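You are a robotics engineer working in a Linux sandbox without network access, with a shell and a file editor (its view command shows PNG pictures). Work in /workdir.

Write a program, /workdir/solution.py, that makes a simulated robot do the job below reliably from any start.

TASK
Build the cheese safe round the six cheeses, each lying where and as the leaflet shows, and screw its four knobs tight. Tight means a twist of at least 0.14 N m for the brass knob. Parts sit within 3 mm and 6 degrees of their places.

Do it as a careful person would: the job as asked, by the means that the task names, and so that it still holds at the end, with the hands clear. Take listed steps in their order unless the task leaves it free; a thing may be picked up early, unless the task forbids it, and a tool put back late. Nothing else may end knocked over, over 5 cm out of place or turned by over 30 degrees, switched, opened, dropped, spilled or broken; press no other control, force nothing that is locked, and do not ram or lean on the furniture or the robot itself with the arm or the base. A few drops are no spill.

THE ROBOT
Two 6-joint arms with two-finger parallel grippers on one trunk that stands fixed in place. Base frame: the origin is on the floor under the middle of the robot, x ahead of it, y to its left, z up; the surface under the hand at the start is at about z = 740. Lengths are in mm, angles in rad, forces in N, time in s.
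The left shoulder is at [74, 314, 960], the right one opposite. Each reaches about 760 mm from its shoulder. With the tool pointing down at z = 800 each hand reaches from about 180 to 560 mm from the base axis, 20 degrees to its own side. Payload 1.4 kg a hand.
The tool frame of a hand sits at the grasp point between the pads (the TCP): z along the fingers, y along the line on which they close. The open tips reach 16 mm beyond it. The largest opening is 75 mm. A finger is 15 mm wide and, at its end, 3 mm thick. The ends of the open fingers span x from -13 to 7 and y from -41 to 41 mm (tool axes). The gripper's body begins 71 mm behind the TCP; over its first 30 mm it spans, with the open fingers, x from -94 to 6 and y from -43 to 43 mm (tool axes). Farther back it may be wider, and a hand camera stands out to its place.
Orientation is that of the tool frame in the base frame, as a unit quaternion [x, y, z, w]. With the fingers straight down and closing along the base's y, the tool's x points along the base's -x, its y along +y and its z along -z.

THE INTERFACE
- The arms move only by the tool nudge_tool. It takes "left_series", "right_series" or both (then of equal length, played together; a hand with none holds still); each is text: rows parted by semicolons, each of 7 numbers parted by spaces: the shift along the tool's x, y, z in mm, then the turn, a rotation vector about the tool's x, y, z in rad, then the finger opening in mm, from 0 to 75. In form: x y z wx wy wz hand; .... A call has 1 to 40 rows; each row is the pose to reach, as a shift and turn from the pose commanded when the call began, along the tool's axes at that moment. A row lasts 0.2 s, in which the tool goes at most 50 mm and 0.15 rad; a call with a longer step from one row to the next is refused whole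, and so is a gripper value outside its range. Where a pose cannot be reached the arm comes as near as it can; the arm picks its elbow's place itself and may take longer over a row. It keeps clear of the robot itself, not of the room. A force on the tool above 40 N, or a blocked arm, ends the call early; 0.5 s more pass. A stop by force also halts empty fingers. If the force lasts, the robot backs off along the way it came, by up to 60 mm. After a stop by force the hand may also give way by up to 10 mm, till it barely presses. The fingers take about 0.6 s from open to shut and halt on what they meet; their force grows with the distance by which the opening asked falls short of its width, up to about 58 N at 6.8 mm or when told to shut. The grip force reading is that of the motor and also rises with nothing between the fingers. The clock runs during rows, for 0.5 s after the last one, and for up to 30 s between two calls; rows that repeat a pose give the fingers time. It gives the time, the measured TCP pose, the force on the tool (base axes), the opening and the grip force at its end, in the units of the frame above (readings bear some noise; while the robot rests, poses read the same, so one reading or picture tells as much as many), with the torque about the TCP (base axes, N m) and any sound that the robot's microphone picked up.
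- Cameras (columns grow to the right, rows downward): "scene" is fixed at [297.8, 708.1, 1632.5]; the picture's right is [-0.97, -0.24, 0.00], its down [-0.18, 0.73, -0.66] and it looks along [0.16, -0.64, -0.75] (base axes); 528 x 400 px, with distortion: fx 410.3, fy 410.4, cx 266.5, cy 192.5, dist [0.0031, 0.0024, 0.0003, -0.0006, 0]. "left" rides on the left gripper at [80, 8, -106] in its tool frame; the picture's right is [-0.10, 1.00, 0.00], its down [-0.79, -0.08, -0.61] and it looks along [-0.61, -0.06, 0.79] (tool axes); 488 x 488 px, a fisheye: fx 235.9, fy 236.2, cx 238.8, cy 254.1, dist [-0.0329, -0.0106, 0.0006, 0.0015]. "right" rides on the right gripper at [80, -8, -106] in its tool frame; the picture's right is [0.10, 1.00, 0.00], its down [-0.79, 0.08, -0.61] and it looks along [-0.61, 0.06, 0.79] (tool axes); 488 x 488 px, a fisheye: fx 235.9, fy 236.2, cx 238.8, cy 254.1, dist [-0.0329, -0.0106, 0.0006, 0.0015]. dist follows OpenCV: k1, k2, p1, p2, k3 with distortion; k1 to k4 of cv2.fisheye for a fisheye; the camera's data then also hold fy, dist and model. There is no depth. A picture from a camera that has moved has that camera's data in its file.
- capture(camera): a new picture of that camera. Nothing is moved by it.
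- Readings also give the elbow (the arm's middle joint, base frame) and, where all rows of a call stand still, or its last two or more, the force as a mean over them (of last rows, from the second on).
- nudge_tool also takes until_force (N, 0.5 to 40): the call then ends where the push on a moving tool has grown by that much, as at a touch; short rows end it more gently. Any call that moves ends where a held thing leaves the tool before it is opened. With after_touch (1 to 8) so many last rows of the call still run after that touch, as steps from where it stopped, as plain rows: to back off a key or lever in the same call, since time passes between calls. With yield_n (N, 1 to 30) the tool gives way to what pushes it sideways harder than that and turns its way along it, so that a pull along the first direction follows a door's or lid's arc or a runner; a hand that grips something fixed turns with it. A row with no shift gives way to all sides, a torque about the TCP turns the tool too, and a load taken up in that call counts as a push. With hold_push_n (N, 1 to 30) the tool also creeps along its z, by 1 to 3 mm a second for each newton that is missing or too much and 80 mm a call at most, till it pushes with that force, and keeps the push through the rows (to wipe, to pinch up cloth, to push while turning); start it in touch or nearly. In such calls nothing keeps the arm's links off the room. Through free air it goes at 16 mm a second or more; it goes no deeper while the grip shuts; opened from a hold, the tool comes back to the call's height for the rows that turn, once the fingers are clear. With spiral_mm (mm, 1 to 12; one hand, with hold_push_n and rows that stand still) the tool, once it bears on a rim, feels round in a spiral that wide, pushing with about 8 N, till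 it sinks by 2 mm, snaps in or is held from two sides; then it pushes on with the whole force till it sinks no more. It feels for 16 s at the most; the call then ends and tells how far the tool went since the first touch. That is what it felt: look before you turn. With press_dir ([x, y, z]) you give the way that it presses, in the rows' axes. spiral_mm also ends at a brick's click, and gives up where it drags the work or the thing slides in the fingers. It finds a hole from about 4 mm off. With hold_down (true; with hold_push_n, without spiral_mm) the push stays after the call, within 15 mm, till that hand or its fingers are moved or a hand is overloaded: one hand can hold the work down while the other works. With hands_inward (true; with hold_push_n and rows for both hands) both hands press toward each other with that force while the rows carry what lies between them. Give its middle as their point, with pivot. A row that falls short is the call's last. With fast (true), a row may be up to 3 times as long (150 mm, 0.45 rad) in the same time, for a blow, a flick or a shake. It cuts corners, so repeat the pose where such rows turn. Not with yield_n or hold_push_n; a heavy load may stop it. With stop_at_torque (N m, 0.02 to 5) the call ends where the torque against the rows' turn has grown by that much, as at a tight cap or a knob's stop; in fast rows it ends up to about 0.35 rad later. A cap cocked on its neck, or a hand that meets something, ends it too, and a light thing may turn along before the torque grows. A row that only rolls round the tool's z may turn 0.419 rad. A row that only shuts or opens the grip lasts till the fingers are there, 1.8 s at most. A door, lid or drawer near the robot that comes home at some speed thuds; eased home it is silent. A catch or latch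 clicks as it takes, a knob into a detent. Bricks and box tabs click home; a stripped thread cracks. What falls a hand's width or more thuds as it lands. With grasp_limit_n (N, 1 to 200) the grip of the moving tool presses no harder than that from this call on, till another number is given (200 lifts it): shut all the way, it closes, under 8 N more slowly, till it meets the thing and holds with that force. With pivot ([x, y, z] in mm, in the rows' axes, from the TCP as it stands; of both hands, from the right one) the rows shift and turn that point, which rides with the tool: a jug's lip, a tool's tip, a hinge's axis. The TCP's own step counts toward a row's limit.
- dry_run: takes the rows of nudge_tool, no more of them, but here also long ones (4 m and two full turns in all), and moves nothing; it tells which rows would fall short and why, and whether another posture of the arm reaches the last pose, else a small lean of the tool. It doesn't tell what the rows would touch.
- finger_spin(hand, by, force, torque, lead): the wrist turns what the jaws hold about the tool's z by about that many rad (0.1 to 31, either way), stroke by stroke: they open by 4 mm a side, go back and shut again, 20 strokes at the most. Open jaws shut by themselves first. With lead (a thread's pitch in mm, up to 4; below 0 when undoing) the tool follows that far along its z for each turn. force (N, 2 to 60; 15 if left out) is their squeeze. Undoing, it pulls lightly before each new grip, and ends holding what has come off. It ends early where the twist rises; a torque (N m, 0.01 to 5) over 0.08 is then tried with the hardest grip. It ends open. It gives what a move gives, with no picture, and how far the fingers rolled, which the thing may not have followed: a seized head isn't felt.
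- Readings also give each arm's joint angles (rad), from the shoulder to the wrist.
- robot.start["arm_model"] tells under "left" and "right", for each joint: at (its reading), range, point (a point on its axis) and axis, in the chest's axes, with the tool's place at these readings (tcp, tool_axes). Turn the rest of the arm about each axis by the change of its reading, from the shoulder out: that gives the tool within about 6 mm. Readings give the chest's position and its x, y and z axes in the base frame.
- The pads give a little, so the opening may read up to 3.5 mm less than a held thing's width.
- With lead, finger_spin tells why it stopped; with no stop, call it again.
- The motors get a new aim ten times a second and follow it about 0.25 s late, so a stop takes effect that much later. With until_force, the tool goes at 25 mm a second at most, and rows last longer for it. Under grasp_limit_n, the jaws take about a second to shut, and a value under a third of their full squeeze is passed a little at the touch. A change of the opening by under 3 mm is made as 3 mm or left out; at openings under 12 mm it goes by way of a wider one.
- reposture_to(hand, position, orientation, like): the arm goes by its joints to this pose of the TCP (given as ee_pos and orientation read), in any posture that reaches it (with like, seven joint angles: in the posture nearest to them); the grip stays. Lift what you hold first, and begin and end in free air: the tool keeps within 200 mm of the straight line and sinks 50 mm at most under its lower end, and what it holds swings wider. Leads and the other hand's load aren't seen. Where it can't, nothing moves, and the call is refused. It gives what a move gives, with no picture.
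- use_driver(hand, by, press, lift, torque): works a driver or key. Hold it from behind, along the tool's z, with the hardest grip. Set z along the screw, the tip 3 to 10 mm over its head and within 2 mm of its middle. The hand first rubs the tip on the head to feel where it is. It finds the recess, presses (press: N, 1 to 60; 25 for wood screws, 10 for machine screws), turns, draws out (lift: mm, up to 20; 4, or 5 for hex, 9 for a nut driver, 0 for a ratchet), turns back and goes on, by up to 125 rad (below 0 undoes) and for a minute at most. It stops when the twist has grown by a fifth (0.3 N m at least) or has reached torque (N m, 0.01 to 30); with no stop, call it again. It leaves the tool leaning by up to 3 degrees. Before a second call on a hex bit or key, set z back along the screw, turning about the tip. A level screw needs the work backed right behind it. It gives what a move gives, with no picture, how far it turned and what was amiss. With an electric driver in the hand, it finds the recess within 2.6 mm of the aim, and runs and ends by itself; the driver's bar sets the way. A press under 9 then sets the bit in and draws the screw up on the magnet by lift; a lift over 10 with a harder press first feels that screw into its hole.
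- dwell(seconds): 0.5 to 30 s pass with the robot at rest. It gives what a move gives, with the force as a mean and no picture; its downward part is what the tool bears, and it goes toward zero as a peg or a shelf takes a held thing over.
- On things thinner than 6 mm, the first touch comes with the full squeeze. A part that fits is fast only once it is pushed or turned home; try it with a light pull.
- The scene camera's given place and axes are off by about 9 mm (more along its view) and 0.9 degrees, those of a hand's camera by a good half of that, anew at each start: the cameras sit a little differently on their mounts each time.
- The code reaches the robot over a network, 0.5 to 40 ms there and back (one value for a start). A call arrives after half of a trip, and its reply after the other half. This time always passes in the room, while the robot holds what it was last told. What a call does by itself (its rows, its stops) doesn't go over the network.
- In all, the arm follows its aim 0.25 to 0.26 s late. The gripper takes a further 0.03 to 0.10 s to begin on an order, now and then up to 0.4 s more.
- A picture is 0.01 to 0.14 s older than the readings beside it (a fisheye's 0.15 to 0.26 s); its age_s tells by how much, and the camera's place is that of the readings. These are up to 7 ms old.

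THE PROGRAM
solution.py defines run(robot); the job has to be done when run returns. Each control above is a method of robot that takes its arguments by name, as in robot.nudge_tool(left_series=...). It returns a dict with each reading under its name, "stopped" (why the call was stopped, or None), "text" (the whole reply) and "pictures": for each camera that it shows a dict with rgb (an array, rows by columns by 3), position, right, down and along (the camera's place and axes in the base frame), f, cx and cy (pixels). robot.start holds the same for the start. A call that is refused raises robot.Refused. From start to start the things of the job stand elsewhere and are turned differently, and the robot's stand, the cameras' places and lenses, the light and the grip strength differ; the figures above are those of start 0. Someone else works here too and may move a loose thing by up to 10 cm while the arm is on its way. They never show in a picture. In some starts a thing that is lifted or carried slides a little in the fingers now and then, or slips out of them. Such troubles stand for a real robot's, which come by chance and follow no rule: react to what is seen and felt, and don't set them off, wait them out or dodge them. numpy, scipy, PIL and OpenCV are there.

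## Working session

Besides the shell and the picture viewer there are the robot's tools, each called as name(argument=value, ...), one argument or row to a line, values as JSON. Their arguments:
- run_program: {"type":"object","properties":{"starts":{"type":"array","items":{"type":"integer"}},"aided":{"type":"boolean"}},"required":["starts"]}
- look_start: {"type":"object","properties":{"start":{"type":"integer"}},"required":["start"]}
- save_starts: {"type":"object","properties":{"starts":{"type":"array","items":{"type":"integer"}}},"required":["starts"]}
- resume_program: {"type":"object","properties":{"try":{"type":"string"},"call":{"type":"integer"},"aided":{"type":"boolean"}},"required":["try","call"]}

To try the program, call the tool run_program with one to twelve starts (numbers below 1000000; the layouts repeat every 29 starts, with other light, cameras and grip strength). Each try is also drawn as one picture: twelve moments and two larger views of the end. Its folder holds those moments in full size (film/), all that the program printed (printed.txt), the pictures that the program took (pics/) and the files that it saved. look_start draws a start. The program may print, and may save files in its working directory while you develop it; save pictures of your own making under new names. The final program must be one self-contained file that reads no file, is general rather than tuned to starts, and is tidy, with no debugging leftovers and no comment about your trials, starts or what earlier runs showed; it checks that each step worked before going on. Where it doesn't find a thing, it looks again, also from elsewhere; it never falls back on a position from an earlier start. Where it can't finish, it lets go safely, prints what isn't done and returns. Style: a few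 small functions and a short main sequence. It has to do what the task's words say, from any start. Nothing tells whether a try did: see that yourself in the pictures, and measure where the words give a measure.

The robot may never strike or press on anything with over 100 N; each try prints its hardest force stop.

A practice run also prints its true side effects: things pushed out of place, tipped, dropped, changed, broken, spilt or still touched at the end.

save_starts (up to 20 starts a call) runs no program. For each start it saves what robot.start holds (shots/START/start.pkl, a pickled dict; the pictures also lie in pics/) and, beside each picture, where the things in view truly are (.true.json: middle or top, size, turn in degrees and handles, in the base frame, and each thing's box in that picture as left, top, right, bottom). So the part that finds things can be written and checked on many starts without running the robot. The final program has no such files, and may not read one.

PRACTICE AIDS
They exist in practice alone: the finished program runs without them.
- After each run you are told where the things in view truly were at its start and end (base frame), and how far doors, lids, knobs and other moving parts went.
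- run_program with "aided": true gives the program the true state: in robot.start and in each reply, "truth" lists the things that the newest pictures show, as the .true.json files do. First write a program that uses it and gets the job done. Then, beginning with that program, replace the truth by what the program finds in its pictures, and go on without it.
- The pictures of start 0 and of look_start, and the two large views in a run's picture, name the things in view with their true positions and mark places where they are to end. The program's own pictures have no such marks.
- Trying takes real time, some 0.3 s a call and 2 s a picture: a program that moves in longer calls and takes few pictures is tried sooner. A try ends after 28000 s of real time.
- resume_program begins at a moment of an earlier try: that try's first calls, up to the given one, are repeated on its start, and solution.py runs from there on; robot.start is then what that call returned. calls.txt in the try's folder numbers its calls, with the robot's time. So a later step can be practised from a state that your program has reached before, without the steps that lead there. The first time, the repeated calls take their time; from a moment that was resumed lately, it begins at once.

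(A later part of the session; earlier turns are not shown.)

```bash
cd /workdir && cat src/c_*.py
```

```text
# ---------------------------------------------------------------- what is known, and how pictures improve it

def spread(*values):
    """Six standard deviations from three in mm and three in degrees."""
    return np.array(values, float) * (1, 1, 1, DEG, DEG, DEG)


def lying(shift, turn):
    return spread(shift, shift, 0.25, 0.15, 0.15, turn)


class Belief:
    """The mean and covariance of all small unknown errors: of the arms, the cameras and the things."""

    def __init__(self):
        self.mean, self.cov = np.zeros(0), np.zeros((0, 0))
        self.things, self.arms = [], []

    def add(self, sigma):
        index = slice(len(self.mean), len(self.mean) + len(sigma))
        self.mean, self.cov = np.pad(self.mean, (0, len(sigma))), np.pad(self.cov, (0, len(sigma)))
        self.loosen(index, sigma)
        return index

    def loosen(self, index, sigma):
        self.cov = self.cov.copy()
        self.cov[index, index] += np.diag(np.square(sigma))

    def reset(self, index, sigma):
        self.mean[index] = self.cov[index] = self.cov[:, index] = 0
        self.loosen(index, sigma)

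    def bodies(self):
        placed = [t for t in self.things if t.known and getattr(t.parent, "known", True)]
        return placed + [part for arm in self.arms for part in arm.parts]


class Frame:
    """An uncertain pose that rides on a parent frame (None: the room)."""

    def __init__(self, belief, kind=None):
        self.belief, self.kind, self.shape, self.index = belief, kind, SHAPES.get(kind), belief.add(np.zeros(6))
        self.parent, self.pivot, self.rest, self.known = None, np.eye(4), np.eye(4), False

    def put(self, parent, local, sigma, pivot=None):
        self.parent, self.pivot, self.known = parent, local if pivot is None else pivot, True
        self.rest = inv(self.pivot) @ local
        self.belief.reset(self.index, sigma)
        return self

    def loosen(self, sigma):
        self.belief.loosen(self.index, sigma)

    def local(self):
        return self.pivot @ twist(self.belief.mean[self.index]) @ self.rest

    def pose(self):
        return self.local() if self.parent is None else self.parent.pose() @ self.local()

    def jacobian(self):
        """How the frame moves in the room (as a twist) with each unknown."""
        J = np.zeros((6, len(self.belief.mean))) if self.parent is None else self.parent.jacobian()
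        G = self.pose() @ inv(self.rest)
        R = G[:3, :3]
        J[:, self.index] = np.block([[R, np.cross(G[:3, 3], R.T).T], [0 * R, R]])
        return J

    def rides_on(self, frame):
        return self is frame or (self.parent is not None and self.parent.rides_on(frame))

    def with_riders(self):
        return [t for t in self.belief.things if t is self or (t.known and t.rides_on(self))]


def capped(turns, limit=0.15):
    return turns / np.maximum(np.abs(turns).max(-1, keepdims=True) / limit, 1)


class Linkage:
    """An arm whose true joint angles differ from the readings.

    They do so by offsets, by sag, by slack that comes and goes, and by a trim: turns of the joints, capped in size,
    that shift the tool so that the readings are about true where the hand points down ahead of the shoulder.
    """

    OFFSET = np.array([0.35, 0.35, 0.4, 3.8, 1.6, 3.5]) * DEG
    SAG = np.array([0.0, 0.05, 0.04, 0.3, 0.45, 0.3]) * DEG
    SLACK = np.array([0.13, 0.08, 0.1, 0.2, 0.2, 0.3]) * DEG

    def __init__(self, belief, side, q, mount):
        self.belief, self.side, self.q, self.mount, self.tints = belief, side, q, mount, []
        self.offset, self.sag, self.slack, self.trim = (
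            belief.add(sigma) for sigma in (self.OFFSET, 0.7 * self.SAG, self.SLACK, (3, 2.5, 3)))
        self.foot, self.camera = Frame(belief), Frame(belief).put(self, mount, spread(4, 4, 5, 0.4, 0.4, 0.4))
        self.parts = [Frame(belief, kind).put(self, np.eye(4), np.zeros(6)) for kind in ("finger+", "finger-", "palm")]
        self.foot.put(None, np.eye(4), spread(1.5, 1.5, 1.5, 0.25, 0.35, 0), pose((60, 300 * side, 920)))
        belief.mean[self.foot.index] = spread(0, 0, 0, 0, -0.85, 0)
        tie = np.eye(len(belief.mean))
        tie[self.trim, self.offset] = -motions(*chain(side, ik(side, pose((400, 300 * side, 800), DOWN))))[:3]
        belief.cov = tie @ belief.cov @ tie.T
        self.set_reading(q, 75.0)
        belief.arms.append(self)

    def set_reading(self, q, width):
        b, keep = self.belief, np.exp(-np.abs(q - self.q).sum() / 0.6)
        b.mean[self.slack] *= keep
        b.cov[self.slack] *= keep
        b.cov[:, self.slack] *= keep
        b.cov[self.slack, self.slack] += np.diag(self.SLACK ** 2 * (1 - keep ** 2))
        self.q, self.width, self.cache = q, width, (None, None)
        for finger, sign in zip(self.parts, (1, -1)):
            finger.pivot = pose(sign * width / 2 * EY)

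    def error(self, q):
        """How far the joints truly lie from these readings, and how that grows with the sag and with the trim."""
        x, links = self.belief.mean, chain(self.side, q)
        load = gravity(*links)
        trims = capped((x[self.trim] + np.eye(4, 3)) @ np.linalg.inv(motions(*links) + 1e-9 * np.eye(6))[:, :3].T)
        return x[self.offset] + x[self.slack] + (self.SAG + x[self.sag]) * load + trims[3], load, trims[:3] - trims[3]

    def links_at(self, q):
        """The true joint points, joint axes and tool pose for some readings."""
        F, (points, axes, T) = self.foot.pose(), chain(self.side, q + self.error(q)[0])
        return apply(F, points), axes @ F[:3, :3].T, F @ T

    def links(self):
        if self.cache[0] != self.belief.mean.tobytes():
            self.cache = self.belief.mean.tobytes(), self.links_at(self.q)
        return self.cache[1]

    def pose(self):
        return self.links()[2]

    def jacobian(self):
        (points, axes, _), (_, load, trims) = self.links(), self.error(self.q)
        J, S = self.foot.jacobian(), motions(points, axes, np.eye(4))
        J[:, self.offset], J[:, self.slack], J[:, self.sag], J[:, self.trim] = S, S, S * load, S @ trims.T
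        return J

    def rides_on(self, frame):
        return self is frame


def link_balls(points, axes):
    """Centres and radii of balls that cover an arm from its shoulder to its wrist."""
    upper, fore = np.linspace(points[1], points[2], 6), np.linspace(points[2], points[3], 7)
    return np.vstack([upper, fore, points[4], points[4] + 45 * unit(np.cross(points[4] - points[3], axes[3]))]), 45.0


def tone(rgb):
    """Log brightness, log red over blue, and greenness."""
    r, g, b = np.moveaxis(np.log(rgb + 10), -1, 0)
    return np.stack([np.log(rgb.mean(-1) + 10), r - b, g - (r + b) / 2], -1)


class Picture:
    """A fisheye picture, with the readings of both arms at its time."""

    def __init__(self, data, arm):
        self.arm, self.readings = arm, [(a.q, a.width) for a in arm.belief.arms]
        self.focal, self.centre = np.array([data["f"], data["fy"]]), np.array([data["cx"] + 1.3, data["cy"] + 0.3])
        self.dist, self.raw = data["dist"], data["rgb"]
        self.rgb = cv2.GaussianBlur(self.raw.astype(np.float32), (0, 0), 0.6)
        tones = tone(self.rgb[20:230:3, 60:430:3]).reshape(-1, 3)
        arm.tints.append(np.percentile(tones[tones[:, 0] >= np.median(tones[:, 0]), 1], 20))
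        self.cast = np.array([0, np.median(arm.tints) + 0.29, 0])

    def recall(self):
        """Sets the arms' models as they stood for this picture."""
        for arm, reading in zip(self.arm.belief.arms, self.readings):
            arm.set_reading(*reading)
        return self

    def project(self, X):
        r = np.hypot(X[..., 0], X[..., 1]) + 1e-9
        angle = np.arctan2(r, X[..., 2])
        bent = angle * np.polyval([*self.dist[::-1], 1], np.minimum(angle, 1.5) ** 2)
        return X[..., :2] * (bent / r)[..., None] * self.focal + self.centre

    def shows(self, uv):
        return np.linalg.norm(uv - 243.5, axis=-1) < 233

    def tones(self, rgb):
        return tone(rgb) - self.cast * np.clip((252 - rgb.max(-1, keepdims=True)) / 20, 0, 1)

    def colours(self, uv):
        return cv2.remap(self.rgb, uv.astype(np.float32), None, cv2.INTER_CUBIC).clip(0, 255)


def cast_rays(picture, rays, owner=None, solid=None):
    """Distance, paint and upward share of the normal of what each ray meets first, its own solid aside."""
    belief, eye = picture.arm.belief, picture.arm.camera.pose()[:3, 3]
    depth = np.where(rays[:, 2] < -0.05, (TABLE - eye[2]) / np.minimum(rays[:, 2], -0.05), 1e4)
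    on_table = np.all(np.abs(eye[:2] + depth[:, None] * rays[:, :2] - (470, -50)) < (340, 600), 1)
    paint, upward = np.where(on_table, PAINT["table"], PAINT["vague"]), np.ones(len(rays))
    for body in belief.bodies():
        T = body.pose()
        origin, local = apply(inv(T), eye), rays @ T[:3, :3]
        for k, s in enumerate(body.shape.solids):
            to_centre = s.centre - origin
            near = np.maximum(local @ to_centre, 0) ** 2 > to_centre @ to_centre - s.radius ** 2
            near = np.flatnonzero(near if owner is None else near & ((owner != id(body)) | (solid != k)))
            if len(near):
                t, normal = s.hit(origin, local[near])
                first = t < depth[near]
                near = near[first]
                depth[near], paint[near], upward[near] = t[first], s.paint, normal[first] @ T[2, :3]
    for arm in belief.arms:
        if arm is not picture.arm:
            centres, radius = link_balls(*arm.links()[:2])
            t = rays @ (centres - eye).T
            t = np.where((t > 0) & (np.sum((centres - eye) ** 2, 1) - t ** 2 < radius ** 2), t, np.inf).min(1)
            paint[t < depth] = PAINT["vague"]
            depth = np.minimum(depth, t)
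    return depth, paint, upward


def expected(paint, upward):
    tones = TONES[paint]
    tones[:, 0] -= np.where(paint == PAINT["black"], 0, 0.7 * (1 - np.clip(upward, 0, 1)))
    return tones


def distinct(sides):
    """Whether the tones on the two sides of each edge differ enough to be sure that it shows."""
    return np.linalg.norm((sides[:, 0, :3] - sides[:, 1, :3]) / (0.3, 0.3, 0.15), axis=1) > 1


def visible_edges(picture, bodies, faint=False):
    """For each body, the edge points in view and the tones expected on their left and right."""
    C, rows = picture.arm.camera.pose(), []
    for body in bodies:
        T, s = body.pose(), body.shape
        to_eye = apply(inv(T), C[:3, 3]) - s.points
        far = np.linalg.norm(to_eye, axis=1)
        left, right = np.sum(s.left * to_eye, 1) / far, np.sum(s.right * to_eye, 1) / far
        use = (np.maximum(left, right) > 0) & (s.crease | (np.minimum(left, right) < 0)) & (far < 750)
        use &= picture.shows(picture.project(apply(inv(C) @ T, s.points))) & (s.paint != PAINT["vague"])
        i = np.flatnonzero(use)
        rows.append((i, np.full(len(i), id(body)), s.solid[i], s.paint[i], -unit(to_eye[i]) @ T[:3, :3].T, far[i],
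                     np.column_stack([left[i], right[i]]), np.column_stack([s.left[i], s.right[i]]).reshape(-1, 2, 3) @ T[2, :3]))
    index, owner, solid, paint, rays, far, facing, upward = map(np.concatenate, zip(*rows))
    depth, behind, behind_up = cast_rays(picture, rays, owner, solid)
    sides = np.stack([expected(np.where(facing[:, k] > 0, paint, behind),
                               np.where(facing[:, k] > 0, upward[:, k], behind_up)) for k in (0, 1)], 1)
    sliver = (facing.min(1) > 0) & (facing.min(1) < 0.12)
    seen = (depth > far - 2.0) & (distinct(sides) | faint) & ~sliver
    seen &= (behind != PAINT["vague"]) | (depth > far + 10) | (facing.min(1) > 0)
    return {b: (index[m], sides[m]) for b in bodies for m in [seen & (owner == id(b))] if m.sum() >= 6}


def edge_geometry(picture, body, index):
    """Where edge points fall in the picture, the edges' normals there, and how they shift with a twist of the body."""
    C, T = picture.arm.camera.pose(), body.pose()
    X = apply(T, body.shape.points[index])
    seen = apply(inv(C), X)
    uv = picture.project(seen)
    slope = (picture.project(seen[:, None] + 0.01 * C[:3, :3]) - uv[:, None]) / 0.01
    along = unit(np.einsum("ni,nij->nj", body.shape.along[index] @ T[:3, :3].T, slope))
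    normal = along[:, ::-1] * (-1, 1)
    g = np.einsum("nij,nj->ni", slope, normal)
    return uv, normal, np.hstack([g, np.cross(X, g)])


def search_edges(picture, uv, normal, sides, sigma):
    """The likeliest edge on each normal: its offset in pixels and the belief in it."""
    reach = int(2.5 * sigma.max()) + 2
    steps = np.arange(-2 * reach - 4, 2 * reach + 5) / 2
    profile = picture.colours(uv[:, None] + steps[:, None] * normal[:, None])
    tones, steps = picture.tones(profile), steps[4:-4]
    rise = np.linalg.norm(profile[:, 2:] - profile[:, :-2], axis=2)
    before, here, after = rise[:, 2:-4], rise[:, 3:-3], rise[:, 4:-2]
    offset = steps + 0.25 * np.clip((after - before) / np.maximum(2 * here - before - after, 1e-6), -1, 1)
    offset -= 0.2 * np.tanh(2 * (tones[:, :-8, 0] - tones[:, 8:, 0]))
    strength = (here / (profile[:, 4:-4].mean(2) + 25) / 0.1) ** 2
    misfit = sum(np.minimum((((t - sides[:, k, None, :3]) / sides[:, k, None, 3:]) ** 2).sum(2), 9)
                 for k, t in enumerate((tones[:, :-8], tones[:, 8:])))
    chance = ((here > before) & (here >= after)) * strength / (1 + strength) * np.exp(-misfit / 4)
    chance *= np.exp(-0.5 * (offset / sigma[:, None]) ** 2)
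    best = np.arange(len(uv)), chance.argmax(1)
    return offset[best], chance[best] / (chance.sum(1) + 0.04)


def fit(picture, bodies, rounds=7, widest=12.0, jolt=0.0):
    """Fits the bodies' edges to the picture, updates the belief, and tells how well each body matched (0 to 1)."""
    belief, camera = picture.arm.belief, picture.arm.camera
    prior, scores, cov = belief.mean, {}, belief.cov
    belief.mean = prior + jolt
    for n in range(rounds):
        if n in (0, rounds // 2, rounds - 2):
            edges = visible_edges(picture, bodies, n == rounds - 2)
        H, pull, eye = np.zeros_like(cov), np.zeros_like(prior), camera.jacobian()
        for body, (index, sides) in edges.items():
            uv, normal, J = edge_geometry(picture, body, index)
            A = body.jacobian() - eye
            doubt = np.sqrt(np.maximum(np.sum(J @ (A @ belief.cov @ A.T) * J, 1), 0))
            sigma = np.hypot(0.7, np.minimum(doubt, widest) * max(0, 1 - n / (rounds - 2.0)) ** 2)
            offset, weight = search_edges(picture, uv, normal, sides, sigma)
            scores[body] = weight[distinct(sides)].sum() / max(distinct(sides).sum(), 1), distinct(sides).sum()
            weight *= min(1, 25 / (weight.sum() + 1e-6)) / (0.6 * sigma) ** 2
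            H += A.T @ (J.T * weight) @ J @ A
            pull += A.T @ (J.T @ (weight * offset))
        cov = np.linalg.solve(np.eye(len(H)) + belief.cov @ H, belief.cov)
        belief.mean = prior + cov @ (pull + H @ (belief.mean - prior))
    belief.cov = (cov + cov.T) / 2
    return scores


def overall(scores):
    return sum(match * n for match, n in scores) / (sum(n for _, n in scores) + 3)


def best_fit(picture, bodies, tries, enough=0.7):
    """Fits from several starting points, drawn from the belief, till one matches well."""
    belief, rng, results = picture.arm.belief, np.random.default_rng(0), []
    mean, cov = belief.mean, belief.cov
    while len(results) < tries and not (results and results[-1][0] > enough):
        belief.mean, belief.cov = mean, cov
        jolt = rng.multivariate_normal(0 * mean, cov, check_valid="ignore") if results else 0.0
        scores = fit(picture, bodies, 12, 8 if results else 12, jolt)
        results.append((overall(scores.values()), belief.mean, belief.cov))
    match, belief.mean, belief.cov = max(results, key=lambda result: result[0])
    return match
```

```bash
cd /workdir && cat src/d_*.py src/e_*.py
```

```text
# ---------------------------------------------------------------- finding things on the table

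CELL = 3.0
GRID = np.stack(np.meshgrid(np.arange(90, 880, CELL), np.arange(-760, 690, CELL), indexing="ij"), -1)
SYMMETRY = {"knob": 0, "white": 0, "yellow": 0, "square": 4, "pyramid": 4, "heart": 1, "post": 1}


def hidden_by(picture, bodies):
    """The pixels that these bodies or the other arm cover."""
    C, mask = picture.arm.camera.pose(), np.zeros(picture.raw.shape[:2], np.uint8)
    clouds = [apply(inv(C) @ b.pose(), s.rings.reshape(-1, 3)) for b in bodies for s in b.shape.solids if len(s.rings) > 1]
    for arm in picture.arm.belief.arms:
        centres, radius = link_balls(*arm.links()[:2])
        clouds += [c + radius * np.vstack([np.eye(3), -np.eye(3)]) for c in apply(inv(C), centres) if arm is not picture.arm]
    for X in clouds:
        if np.linalg.norm(X.mean(0)) > 50 and X[:, 2].min() > -40:
            X = X[::len(X) // 40 + 1]
            cv2.fillConvexPoly(mask, cv2.convexHull(picture.project((X[:, None] + X).reshape(-1, 3)).astype(np.int32)), 1)
    return cv2.dilate(mask, np.ones((3, 3))) > 0


class Overhead:
    """Maps from above: how much each spot, at a given height, looks like a given paint in some pictures."""

    def __init__(self, pictures):
        self.views, self.spots, self.maps = [], {}, {}
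        for picture in pictures:
            C, tones = picture.recall().arm.camera.pose(), picture.tones(picture.rgb)
            clear = picture.shows(np.moveaxis(np.indices(tones.shape[:2]), 0, 2))
            clear &= ~hidden_by(picture, picture.arm.belief.bodies())
            light, blue, green = np.median(tones[clear & (np.abs(tones[..., 1] + 0.3) < 0.12) & (tones[..., 0] > 4)], 0)
            dark = 10 / np.exp(tones[..., 0])
            misfit = ((np.maximum(tones[..., 1] - blue * (1 - dark + 10 / np.exp(light)), 0) / (0.08 + 0.3 * dark)) ** 2
                      + ((tones[..., 2] - green) / (0.04 + 0.2 * dark)) ** 2 + (np.maximum(tones[..., 0] - light, 0) / 0.25) ** 4)
            self.views.append((picture, C, np.dstack([tones, 1 / (1 + (misfit / 4) ** 2), clear]).astype(np.float32)))

    def level(self, height):
        """For each picture, the tones and the likeness to the table over the grid, and their weight."""
        if height not in self.spots:
            self.spots[height] = []
            for picture, C, layers in self.views:
                X = apply(inv(C), np.dstack([GRID, np.full(GRID.shape[:2], TABLE + height)]))
                far, seen = np.linalg.norm(X, axis=2), cv2.remap(layers, picture.project(X).astype(np.float32), None, 1)
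                weight = seen[..., 4] * (350 / far) ** 3 * (C[2, 3] - TABLE) / far
                self.spots[height].append((seen[..., :3], seen[..., 3], weight.astype(np.float32)))
        return self.spots[height]

    def likeness(self, paint, height):
        if (paint, height) not in self.maps:
            total, weights = 0.005 * (paint == PAINT["table"]), 0.01
            for tones, table, weight in self.level(height):
                misfit = np.sum(((tones - TONES[paint, :3]) / TONES[paint, 3:] / (1.8, 1.3, 1.3)) ** 2, 2)
                total += weight * (1.4 * table if paint == PAINT["table"] else (1 - table ** 2) / (1 + (misfit / 6) ** 2))
                weights += weight
            self.maps[paint, height] = np.minimum(total / weights, 1).astype(np.float32)
        return self.maps[paint, height]

    def table_top(self, things):
        """Where the table's top is, with all that lies on it."""
        seen = cv2.morphologyEx(np.uint8(self.likeness(PAINT["table"], 0) > 0.5), cv2.MORPH_OPEN, np.ones((3, 3)))
        _, labels, stats, _ = cv2.connectedComponentsWithStats(seen)
        top = (labels == 1 + stats[1:, -1].argmax()) | covered(things)
        ends = top[:, np.abs(GRID[0, :, 1]) > 470].sum(1)  # between the ends, the robot's stand is as blue as the table
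        top[:np.flatnonzero(ends[:100] < ends[100:150].mean() / 2).max(initial=0) + 1] = top[:, [0, -1]] = False
        return cv2.morphologyEx(np.pad(np.uint8(top), 20), cv2.MORPH_CLOSE, np.ones((35, 35)))[20:-20, 20:-20] > 0

    def candidates(self, thing, allowed, count):
        """The poses on the table at which the maps look most like the thing."""
        inside, around = top_view(thing)
        folds = SYMMETRY.get(thing.kind, 2)
        yaws = np.arange(0, 2 * np.pi / folds, (4 if thing.shape.high[0] > 60 else 12) * DEG) if folds else [0.0]

        def match(marks, yaw):
            total = np.zeros(np.add(GRID.shape[:2], 120), np.float32)
            for x, y, height, paint in marks:
                i, j = 60 - np.round(rot(yaw * EZ)[:2, :2] @ (x, y) / CELL).astype(int)
                total[i:i + len(GRID), j:j + GRID.shape[1]] += self.likeness(paint, height)
            return total[60:-60, 60:-60] / len(marks)
        scores, found = np.array([(match(inside, a) * match(around, a)) ** 2 for a in yaws]) * allowed, []
        while len(found) < count and scores.max() > 0.02:
            k, i, j = np.unravel_index(scores.argmax(), scores.shape)
            found.append((flat(*GRID[i, j], TABLE, yaws[k]), scores.max()))
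            turn = np.abs(np.angle(np.exp(1j * folds * (np.array(yaws) - yaws[k])))) / max(folds, 1)
            scores[turn < 0.5, max(i - 5, 0):i + 6, max(j - 5, 0):j + 7] = 0
        return found


def top_view(thing):
    """Marks (x, y, height, paint) on a thing and its riders as seen from above, and on the table round it."""
    shape = thing.shape
    low, high = shape.low[:2] - 14, shape.high[:2] + 14
    step = np.clip((high - low).max() / 60, 1, 3)
    xy = np.stack(np.meshgrid(*(np.arange(a, b, step) for a, b in zip(low, high)), indexing="ij"), -1)
    height, paint = np.zeros(xy.shape[:2]), np.zeros(xy.shape[:2], np.uint8)
    rays = unit(np.dstack([xy, np.full(xy.shape[:2], -1e5)])).reshape(-1, 3)
    for part in thing.with_riders():
        T = inv(part.pose()) @ thing.pose()
        for solid in part.shape.solids:
            z = 1e5 + (solid.hit(apply(T, 1e5 * EZ), rays @ T[:3, :3].T)[0] * rays[:, 2]).reshape(height.shape)
            paint[z > height], height = solid.paint, np.maximum(height, z)
    depth, away = (cv2.distanceTransform(m.astype(np.uint8), cv2.DIST_L2, 3) * step for m in (paint > 0, paint == 0))
    marks, pick = np.dstack([xy, np.round(height / 8) * 8, paint]), np.random.default_rng(0).permutation
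    rim = (depth > 2) & ((depth < 10) | (paint == PAINT["mat"]) | (height > 100))
    inside = [pick(marks[(paint == p) & rim])[:60] for p in np.unique(paint[rim]) if p not in (PAINT["hole"], PAINT["brass"] * (height.max() > 100))]
    around = pick(marks[(away > 3) & (away < 9)])[:50]
    around[:, 2] = np.round(shape.high[2] / 12) * 8
    return ([(x, y, z, int(p)) for x, y, z, p in group] for group in (np.vstack(inside), around))


def footprint(thing, T=None):
    low, high = thing.shape.low, thing.shape.high
    corners = rect(*(high - low)[:2] / 2, *(high + low)[:2] / 2)
    return apply(thing.pose() if T is None else T, np.column_stack([corners, np.zeros(4)]))[:, :2]


def cells(P):
    """The cells of the grid under some points."""
    index = np.int32((P[..., :2] - GRID[0, 0]) / CELL + 0.5).clip(0, np.array(GRID.shape[:2]) - 1)
    return index[..., 0], index[..., 1]


def covered(things, T=None):
    mask = np.zeros(GRID.shape[:2], np.uint8)
    for thing in things:
        cv2.fillConvexPoly(mask, np.round((footprint(thing, T) - GRID[0, 0]) / CELL)[:, ::-1].astype(np.int32), 1)
    return mask > 0


def try_pose(thing, T, pictures, sigma):
    """Fits a thing from a guessed pose in the pictures that show it best, and tells how well it matched."""
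    thing.put(None, T, sigma)
    group, worth = thing.with_riders(), []
    for picture in pictures:
        far = np.linalg.norm(picture.recall().arm.camera.pose()[:3, 3] - T[:3, 3])
        worth.append(sum(len(index) for index, _ in visible_edges(picture, group).values()) / far ** 2)
    best = [pictures[i] for i in np.argsort(worth)[::-1][:3] if worth[i] > 0]
    effort = (12, 12) if sigma[0] > 10 else (7, 5)
    return overall([score for picture in best for score in fit(picture.recall(), group, *effort).values()])


def find(things, pictures, least=0.55, sigma=lying(3, 5), table=None):
    """Looks for things that lie on the table; the best matches claim their places first."""
    belief, offers = things[0].belief, []
    for thing in things:
        thing.known = False
    overhead = Overhead(pictures)
    others = [t for t in belief.things if t.known and t.parent is None]
    for kind in dict.fromkeys(t.kind for t in things):
        alike = [t for t in things if t.kind == kind]
        free = ~covered(others) & ((overhead.table_top(others) if table is None else table) | (alike[0].shape.high[0] > 60))
        guesses = overhead.candidates(alike[0], free, len(alike) + 3)
        if "rack" in kind:
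            guesses += [(T @ flat(0, 0, 0, np.pi), likeness) for T, likeness in guesses]
        for T, likeness in guesses:
            saved = belief.mean.copy(), belief.cov.copy()
            match = try_pose(alike[0], T, pictures, sigma)
            offers.append((match + 0.3 * likeness, match, kind, T, alike[0].pose()))
            (belief.mean, belief.cov), alike[0].known = saved, False
    for _, match, kind, guess, T in sorted(offers, key=lambda offer: -offer[0]):
        thing = next((t for t in things if t.kind == kind and not t.known), None)
        if thing and match > least and all(np.linalg.norm((t.pose() - T)[:2, 3]) > 20 for t in things if t.known):
            try_pose(thing, guess, pictures, sigma)
    note("  offers", [(o[2], round(o[1], 2), o[4][:2, 3].round()) for o in sorted(offers, key=lambda o: -o[0])[:3 * len(things)] if len(things) < 4])



# ---------------------------------------------------------------- moving the arms

class Trouble(Exception):
    """A step did not go as planned."""


class Hopeless(Exception):
    """The job can't be finished."""


def eased(n):
    t = np.arange(1, n + 1) / n
    return t - np.sin(2 * np.pi * t) / (4 * np.pi)


def play(moves, rest=1, **options):
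    """Sends a row for each commanded pose of one or both arms; tells whether the torque asked for ended them."""
    moves = {arm: np.array([*aims] + [aims[-1]] * rest) for arm, aims in moves.items()}
    first = next(iter(moves))
    for k in range(0, len(moves[first]), 40):
        for arm, aims in moves.items():
            rows = np.round([(*D[:3, 3], *rotvec(D[:3, :3]), arm.opening) for D in inv(arm.aim) @ aims[k:k + 40]], 5)
            options[arm.hand + "_series"] = "; ".join(" ".join("%.5f" % v for v in row) for row in rows)
        reply = first.robot.nudge_tool(**options)
        for arm in first.belief.arms:
            arm.read(reply)
        stopped = reply["stopped"] or ("out of reach" in reply["text"] and "a pose was out of reach")
        for arm, aims in moves.items():
            arm.aim = aims[k:k + 40][-1]
            if stopped:
                arm.aim_anew()
        if stopped and "torque" in stopped:
            return True
        if stopped:
            first.blocked += [] if "left the tool" in stopped else [moves[first][-1]]
            raise Trouble(stopped)
    return False


class Arm(Linkage):
    """One arm. Poses given to it are true poses in the room; `aim` is the command, in the terms of its readings."""

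    def __init__(self, robot, belief, hand):
        self.robot, self.hand, self.side, self.opening, self.held = robot, hand, SIDE[hand], 75.0, None
        self.aim, self.reply, self.blocked = self.as_read(robot.start), robot.start, []
        mount = inv(self.aim) @ self.camera_of(robot.start["pictures"][hand])
        super().__init__(belief, self.side, ik(self.side, self.aim), mount)

    @staticmethod
    def camera_of(data):
        return pose(data["position"], np.column_stack([data["right"], data["down"], data["along"]]))

    def as_read(self, reply):
        return pose(reply[self.hand + "_ee_pos"], fk(self.side, np.delete(reply[self.hand + "_joint angles"], 2))[:3, :3])

    def read(self, reply):
        self.reply = reply
        self.set_reading(ik(self.side, self.as_read(reply)), reply[self.hand + "_width"])

    def aim_anew(self):
        """Makes the present pose the command, which a stop has left a little unsure."""
        self.aim = fk(self.side, self.q)
        try:
            self.read(self.robot.reposture_to(
                hand=self.hand, position=self.aim[:3, 3].tolist(), like=self.reply[self.hand + "_joint angles"],
                orientation=Rotation.from_matrix(self.aim[:3, :3]).as_quat().tolist()))
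            note("  aim anew", self.hand, brief(inv(self.aim) @ fk(self.side, self.q)), self.reply["text"].split("\n")[-1])
        except self.robot.Refused as refusal:
            print("The %s arm keeps its command: %s" % (self.hand, refusal))

    def reach(self, T):
        """How far one or many poses lie inside the arm's limits and clear of the robot's chest."""
        wrist = np.maximum(T[..., :3, :] @ (-44, 0, -166.3, 1) - (130, np.inf, 900), 0)
        x, T = self.belief.mean, inv(self.foot.pose()) @ T
        true = ik(self.side, T)
        q = true - x[self.offset] - capped(true - ik(self.side, shifted(T, -x[self.trim])))
        return np.min([leeway(true) + 0.02, leeway(q), 2 * (1.2 - q[..., 0]), np.linalg.norm(wrist, axis=-1) / 100 - 1.05], 0)

    def joints_for(self, T):
        q = true = ik(self.side, inv(self.foot.pose()) @ T)
        for _ in range(6):
            q = true - self.error(np.maximum(q, (-9, -9, FORE_BEND + 0.05, -9, -9, -9)))[0]
        return q

    def aim_for(self, T, push=(0, 0, 0)):
        """The command that holds the tool at a pose while it pushes with some force."""
        q = self.joints_for(T)
        return fk(self.side, q + push @ motions(*self.links_at(q))[:3] / 1000 / STIFFNESS)

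    def commanded(self):
        """The true pose that the command stands for."""
        return self.links_at(ik(self.side, self.aim))[2]

    def lag(self):
        """How far the tool trails its command."""
        return (self.commanded() - self.pose())[:3, 3]

    def follow(self, path, speed=1.0, **options):
        """Goes smoothly along a path of closely spaced joint angles."""
        poses = [fk(self.side, q) for q in path]
        steps = np.column_stack([[*map(gap, poses, poses[1:])], np.abs(np.diff(path, axis=0))]) / ((45,) + (0.14,) * 7)
        rows = np.cumsum([0, *steps.max(1)])
        times = eased(int(1.5 * rows[-1] / speed) + 2) * rows[-1]
        path = np.transpose([np.interp(times, rows, v) for v in path.T])
        return play({self: [fk(self.side, q) for q in path]}, fast=speed > 1, **options)

    def glide(self, aim, step=12.0, **options):
        """Changes the command along a straight line, by about `step` mm a row."""
        d, a = gap(self.aim, aim)
        return play({self: [between(self.aim, aim, t) for t in eased(int(max(d / step, a / 0.08)) + 2)]}, **options)

    def line(self, T, step=12.0, **options):
        return self.glide(self.aim_for(T), step, **options)

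    def nudge(self, shift, turn=(0, 0, 0), step=12.0, **options):
        """Changes the command by a shift and a turn in the room's axes."""
        T = self.commanded()
        return self.line(pose(T[:3, 3] + shift, rot(turn) @ T[:3, :3]), step, **options)

    def miss(self, T):
        """The shift and the turn that would bring the tool to a pose."""
        here = self.pose()
        return T[:3, 3] - here[:3, 3], rotvec(T[:3, :3] @ here[:3, :3].T)

    def settle(self, T, tolerance=0.8, tries=3):
        for _ in range(tries):
            shift, turn = self.miss(T)
            if np.hypot(np.linalg.norm(shift), 70 * np.linalg.norm(turn)) < tolerance:
                break
            if np.linalg.norm(self.lag()) > 12:
                raise Trouble("something is in the way of the %s hand" % self.hand)
            self.nudge(0.7 * shift, 0.7 * turn)

    def open(self, width):
        self.opening = float(np.clip(width, 0, 75))
        play({self: [self.aim]}, rest=0)

    def grip(self, force):
        self.opening = 0.0
        play({self: [self.aim]}, rest=1, grasp_limit_n=force)

    def look(self):
        data = self.robot.capture(camera=self.hand)["pictures"][self.hand]
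        self.set_reading(ik(self.side, self.camera_of(data) @ inv(self.mount)), self.width)
        return Picture(data, self)
```

```bash
cd /workdir && cat src/f_*.py src/x2.py src/x_log.py
```

```text
# ---------------------------------------------------------------- grasps

Grasps = namedtuple("Grasps", "pick held width cost")  # tool poses in the thing's frame, as taken and once lifted


def pinch(point, yaw, tilt, lean=0.0):
    """The tool pose that puts the pads' ends round a point."""
    return pose(point, tool_frame(yaw * DEG, tilt * DEG, lean * DEG)) @ pose(-10 * EZ)


def side_grasps(height, sides, tilts=range(-20, 61, 10), skews=(0,)):
    """Grasps across upright sides, each given as (yaw, width, x, y). A skewed grasp turns the thing as it shuts."""
    for (yaw, width, x, y), half_turn, tilt, skew in itertools.product(sides, (0, 180), (*tilts, 45, 55), skews):
        point = (x, y, max(height, 4.2 + 6 * np.cos(tilt * DEG) + 6.5 * abs(np.sin(tilt * DEG)), 20 * (tilt == 55)))
        yield (pinch(point, yaw + half_turn + skew, tilt), pinch(point, yaw + half_turn, tilt),
               width * (1 + abs(skew) / 75), ((tilt - 15) / 30) ** 2 + abs(skew) / 4 + 10 * (tilt == 55))


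def round_grasps(height, width):
    return side_grasps(height, [(yaw, width, 0, 0) for yaw in range(0, 180, 15)])


def log_grasps():
    for yaw, tilt, lean, y in itertools.product((90, 270), range(-20, 51, 10), range(-24, 25, 12), (0, -11, 11)):
        tool = pose((0, y, 13.2), rot(lean * DEG * EY)) @ pinch((0, 0, 1.8 + abs(lean) / 5), yaw, tilt)
        yield tool, tool, 32, ((tilt - 15) / 30) ** 2 + (lean / 10) ** 2 + abs(y) / 20


def panel_grasps(depth=18):
    """Pinches on the top bar. One that leans lets the panel swing into line with the pads as it leaves its slot."""
    for yaw, tilt, lean in itertools.product((0, 180), range(-20, 51, 10), np.array([0, 5, -5, 15, -15, 20, -20, 25, -25]) * DEG):
        held, width = pinch((0, 0, PANEL_HEIGHT + 6 - depth), yaw, tilt), 8 / np.cos(lean) + depth * abs(np.tan(lean))
        edge = np.array([0, 4 * np.sign(lean), PANEL_HEIGHT])
        swing = pose(edge, rot(lean * EX)) @ pose(-edge - np.sign(lean) * (width - 8) / 2 * EY)
        yield swing @ held, held, width, ((tilt - 15) / 30) ** 2 + (lean / 0.25) ** 2


def base_grasps(depth=8):
    """Pinches on the base's walls, with the corner of one fingertip wedged in a socket."""
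    for (x, y), yaw, tilt in itertools.product(CORNERS, range(0, 360, 90), range(15, 51, 5)):
        out = np.sign((x, y)) * 14.25 * ((1, 0) if yaw % 180 else (0, 1))
        corner = flat(x + out[0], y + out[1], BASE_TOP - depth, yaw * DEG) @ pose(depth * (np.tan(min(tilt, 45) * DEG) - 1) * EX)
        tool = corner @ pose(R=tool_frame(0, tilt * DEG)) @ pose((-6, 0, -16))
        yield tool, tool, 11.5, ((tilt - 35) / 12) ** 2


def rack_grasps():
    """Pinches on the wall of the panel rack, with one finger in an outer slot."""
    for x, y, yaw, tilt, lean in itertools.product((-40, 0, 40), (-69, 69), (0, 180), (10, 25, 40), range(-20, 21, 5)):
        tool = pose((x, y, RACK_TOP - 5), rot(lean * DEG * EX)) @ pinch((0, 0, 0), yaw, tilt) @ pose(-6 * EZ)
        yield tool, tool, 14, (lean / 12) ** 2 + abs(x) / 80


GRASPS = {kind: Grasps(*map(np.array, zip(*grasps))) for kind, grasps in {
    "white": round_grasps(13, 46), "yellow": round_grasps(11, 46), "knob": round_grasps(11, 22),
    "roof": round_grasps(21, 23), "log": log_grasps(), "short": panel_grasps(), "long": panel_grasps(),
    "square": side_grasps(10, [(0, 46, 0, 0), (90, 46, 0, 0)], skews=(0, -20, 20)),
    "pyramid": side_grasps(9, [(0, 46, 0, 0), (90, 46, 0, 0)], skews=(0, -20, 20)),
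    "heart": side_grasps(10, [(90, 50, 0, 8)], skews=(0, -20, 20)),
    "shelf": side_grasps(SHELF_TOP - 8, [(0, 49, 0, 0)]),
    "post": side_grasps(POST_HEIGHT - 28, [(0, 26, 0, 0), (90, 26, 0, 0)]),
    "base": base_grasps(), "panel rack": rack_grasps()}.items()}


# ---------------------------------------------------------------- room to move

MARGINS = (1, 2, 4, 7, 12, 20)
FINGER_GAP = 5.0


class Terrain:
    """Height maps, a cell to the mm, of all that stands in the room; each is widened by one of the margins."""

    def __init__(self, fixed, things):
        top = fixed.copy()
        solids = [apply(t.pose(), s.rings.reshape(-1, 3)) for t in things for s in t.shape.solids if len(s.rings) > 1]
        for P in sorted(solids, key=lambda P: P[:, 2].max()):
            cv2.fillConvexPoly(top, cv2.convexHull(np.int32(P[:, 1::-1] - GRID[0, 0, ::-1] + 0.5)), P[:, 2].max())
        self.maps = [cv2.dilate(top, cv2.getStructuringElement(cv2.MORPH_ELLIPSE, (2 * m + 1,) * 2)) for m in MARGINS]

    def clearance(self, P, drop=0.0):
        """The widest margin that each cloud of points keeps, if they all sank by `drop`."""
        i, j = (np.clip(P[..., k] - GRID[0, 0, k] + 0.5, 0, self.maps[0].shape[k] - 1).astype(int) for k in (0, 1))
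        return np.take((0, *MARGINS), sum((top[i, j] < P[..., 2] - drop).all(-1) for top in self.maps))


def placed(cloud, poses):
    return cloud @ np.swapaxes(poses[..., :3, :3], -1, -2) + poses[..., None, :3, 3]


def hand_cloud(opening):
    """Points on the hand for one or many openings."""
    clouds = [SHAPES[kind].cloud for kind in ("finger+", "finger-", "palm")]
    side = np.repeat([0.5, -0.5, 0], [len(c) for c in clouds])
    return np.vstack(clouds) + np.multiply.outer(opening, side)[..., None] * EY


HAND_SAG = np.clip(0.06 * np.linalg.norm(hand_cloud(0) - 16 * EZ, axis=1), 0.5, 8)


def above(tools, by):
    """Poses drawn back from grasps: upward, and a little along the fingers."""
    return shifted(tools, by * unit(EZ - 0.8 * tools[..., :3, 2]))


def retreat(arm, T, by):
    """The pose drawn back from a grasp by this much, or as far as the arm reaches."""
    tools = np.array([above(T, part * by) for part in np.linspace(0.1, 1, 10)])
    return tools[max(np.minimum.accumulate(arm.reach(tools) > 0.03).sum() - 1, 0)]


def awkwardness(arm, tools, opening, rise, terrain=None):
    """A cost for each tool pose that grows near the arm's limits and near obstacles; infinite where it won't do."""
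    margin = np.min([arm.reach(T) for T in (tools, shifted(tools, rise * EZ), above(tools, 35))], 0)
    cost = np.where(margin > 0.05, 0.15 / np.maximum(margin, 0.05), np.inf)
    for T in arm.blocked:
        cost += 4 * (np.linalg.norm((tools - T)[..., :3, :] * (200, 200, 200, 1), axis=(-1, -2)) < 130)
    if terrain:
        fits = np.isfinite(cost)
        cloud = hand_cloud(np.broadcast_to(opening, cost.shape)[fits])
        room = np.min([terrain.clearance(placed(cloud, T), HAND_SAG) for T in (tools[fits], above(tools[fits], 20))], 0)
        cost[fits] += np.where(room > 0, 8 / np.maximum(room, 1), np.inf)
    return cost


def arm_balls(arm, q):
    """Centres of balls of 50 mm radius that cover an arm and its hand."""
    points, axes, T = arm.links_at(q)
    hand = [(-44, 0, -125), (-44, 0, -75), (-10, 0, -30), (25, 0, -125), (85, 0, -120)]
    return np.vstack([link_balls(points, axes)[0], apply(T, hand)])


def path_room(arm, path, terrain):
    """The least clearance along a path, as a share of what is wanted there; less is wanted near its ends."""
    tools, cloud = np.array([arm.links_at(q)[2] for q in path]), hand_cloud(max(arm.width, arm.opening))
    if arm.held:
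        cloud = np.vstack([cloud, apply(arm.held.local(), arm.held.shape.cloud)])
    P = placed(cloud, tools)
    wanted = 0.12 * np.minimum(*(np.linalg.norm(P - end, axis=2).max(1) for end in P[[0, -1]]))
    share = terrain.clearance(P, np.minimum(wanted, 15)[:, None]) / np.clip(wanted, 0.1, 12)
    for other in arm.belief.arms:
        if other is not arm:
            mine = np.concatenate([P[:, ::8], [arm_balls(arm, q) for q in path]], 1)
            apart = np.linalg.norm(mine[:, :, None] - arm_balls(other, other.q), axis=3).min(2) - 50
            apart[:, P[:, ::8].shape[1]:] -= 50
            share = np.minimum(share, apart.min(1) / np.clip(wanted, 0.1, 25))
    return share[wanted > 1.5].min(initial=1)


def route(arm, goal, terrain):
    """A smooth path in joint space to a pose; it rises over what is in the way."""
    ends, rng = np.array([ik(arm.side, arm.aim), arm.joints_for(goal)]), np.random.default_rng(0)
    t, best = np.linspace(0, 1, 41)[:, None], (0, None)
    blend = np.array([1, 5, 10, 10, 5, 1]) * t ** np.arange(6) * (1 - t) ** np.arange(5, -1, -1)
    for n in range(80):
        vias = []
        for q in ends:
            T, rise = fk(arm.side, q), min(25 * n, 260) * rng.uniform(0.2, 1)
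            inward = unit(((60, 300 * arm.side, 0) - T[:3, 3]) * (1, 1, 0)) * rng.uniform(-0.1, 0.7)
            via = ik(arm.side, shifted(T, rise * (EZ + inward)))
            vias += [np.clip(via, Q_LOW + (0, 0, 0.35, 0, 0, 0), Q_HIGH - 0.03)] * 2
        path = blend @ [ends[0], *vias, ends[1]]
        best = max(best, (path_room(arm, path, terrain), path), key=lambda option: option[0])
        if best[0] > 0.95 - n / 100:
            return best[1]
    raise Trouble("no free path for the %s arm" % arm.hand)
def experiment(robot, job):
    stage = json.load(open("/workdir/tmp/conf.json")).get("load", "ck_none.pkl").split("ck_")[-1][:-4]
    if job is None:
        job = Job(robot); survey(job); checkpoint(job, "survey")
    for arm in job.arms:
        arm.robot = robot; arm.__dict__.setdefault("blocked", []); arm.reply = robot.start if stage != "none" else arm.reply
    job.__dict__.setdefault("rack", job.things[4])
    job.site = job.base.pose()
    try:
        if stage in ("none", "survey", "cleared"):
            bring_base(job); checkpoint(job, "based")
        build(job)
        note("ALL DONE")
    except Hopeless as trouble:
        note("NOT DONE", trouble); checkpoint(job, "failed")
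    stand_clear(job)
    for t in job.things:
        if t.parent is job.base: note("final", t.kind, brief(t.local()))


import pickle, time, os, io, json
class Spy:
    def __init__(s, robot, n=0): s.r, s.start, s.Refused, s.log, s.n = robot, robot.start, robot.Refused, [robot.start], n
    def __getattr__(s, name):
        def call(**kw):
            s.n += 1
            r = getattr(s.r, name)(**kw); k = dict(r, call=name, args=kw, n=s.n)
            k.pop("pictures", None)
            if "t" in r: Spy.t = r["t"]
            if r.get("stopped") or "out of reach" in r.get("text", ""): note("!!", r.get("stopped"), [l for l in r["text"].split("\n") if "reach" in l])
            s.log.append(k); s.last = r; return r
        return call
Spy.t, Spy.robot = 0, None
T0 = time.time()
np.set_printoptions(precision=2, suppress=True, linewidth=200)
def note(*a):
    with open("notes.txt", "a") as f:
        f.write("[%4d %5.0f] " % (Spy.robot.n, Spy.t) + " ".join(str(round(float(x), 2) if isinstance(x, (float, np.floating)) else x) for x in a) + "\n")
Picture.__getstate__ = lambda s: {k: v for k, v in s.__dict__.items() if k != "rgb"}
Picture.__setstate__ = lambda s, d: s.__dict__.update(d, rgb=cv2.GaussianBlur(d["raw"].astype(np.float32), (0, 0), 0.6))
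class Dump(pickle.Pickler):
    def persistent_id(s, o):
        if isinstance(o, Spy): return "robot"
        if isinstance(o, dict) and "left_ee_pos" in o and "pictures" in o: return "start"
        if isinstance(o, Shape): return "shape:" + next(k for k, v in SHAPES.items() if v is o)
        if isinstance(o, type) and globals().get(o.__name__) is o and o.__module__ == Spy.__module__: return "class:" + o.__name__
class Load(pickle.Unpickler):
    def persistent_load(s, k):
        return Spy.robot if k == "robot" else getattr(Spy.robot, "start", None) if k == "start" else SHAPES[k[6:]] if k.startswith("shape:") else globals()[k[6:]]
def checkpoint(job, name):
    import gzip
    with gzip.open("ck_%s.pkl" % name, "wb", 1) as f: Dump(f).dump((Spy.robot.n, job))
    note("CHECKPOINT", name)
def restore(path):
    import gzip
    n, job = Load(gzip.open(path, "rb")).load()
    if Spy.robot: Spy.robot.n = n
    job.map_room(job.table)
    for arm in job.arms:
        if not hasattr(arm, "trim"):
            b = job.belief; arm.trim = b.add((1.5, 1.5, 1.5)); i = np.arange(len(b.mean)); f = arm.foot.index.start
            i[f:f + 3], i[arm.trim] = i[arm.trim].copy(), i[f:f + 3].copy(); b.mean, b.cov = b.mean[i], b.cov[np.ix_(i, i)]
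    return job
def snap(picture, bodies):
    os.makedirs("snaps", exist_ok=True)
    rows = []
    for b, (i, s) in visible_edges(picture, bodies, True).items():
        uv, nrm, J = edge_geometry(picture, b, i); o, w = search_edges(picture, uv, nrm, s, np.full(len(i), .7))
        rows.append((b.kind, uv.astype(np.float32), w.astype(np.float16)))
    pickle.dump((cv2.imencode(".jpg", picture.raw[..., ::-1], [1, 95])[1], rows), open("snaps/%04d.pkl" % Spy.robot.n, "wb"))
def brief(T):
    return np.append(T[:3, 3], rotvec(T[:3, :3]) / DEG).round(1)
def run(robot):
    conf = json.load(open("/workdir/tmp/conf.json"))
    Spy.robot = robot = Spy(robot)
    try:
        job = restore(conf["load"]) if conf.get("load") else None
        experiment(robot, job)
    except Exception:
        import traceback; note(traceback.format_exc())
    finally:
        pickle.dump(robot.log[1:], open("log.pkl", "wb")); note("real time", time.time() - T0, "cpu", time.process_time(), "MB", __import__("resource").getrusage(0).ru_maxrss // 1024)
def print(*a): note("PRINT", *a) if not str(a[0]).startswith("Trouble") else 0
```

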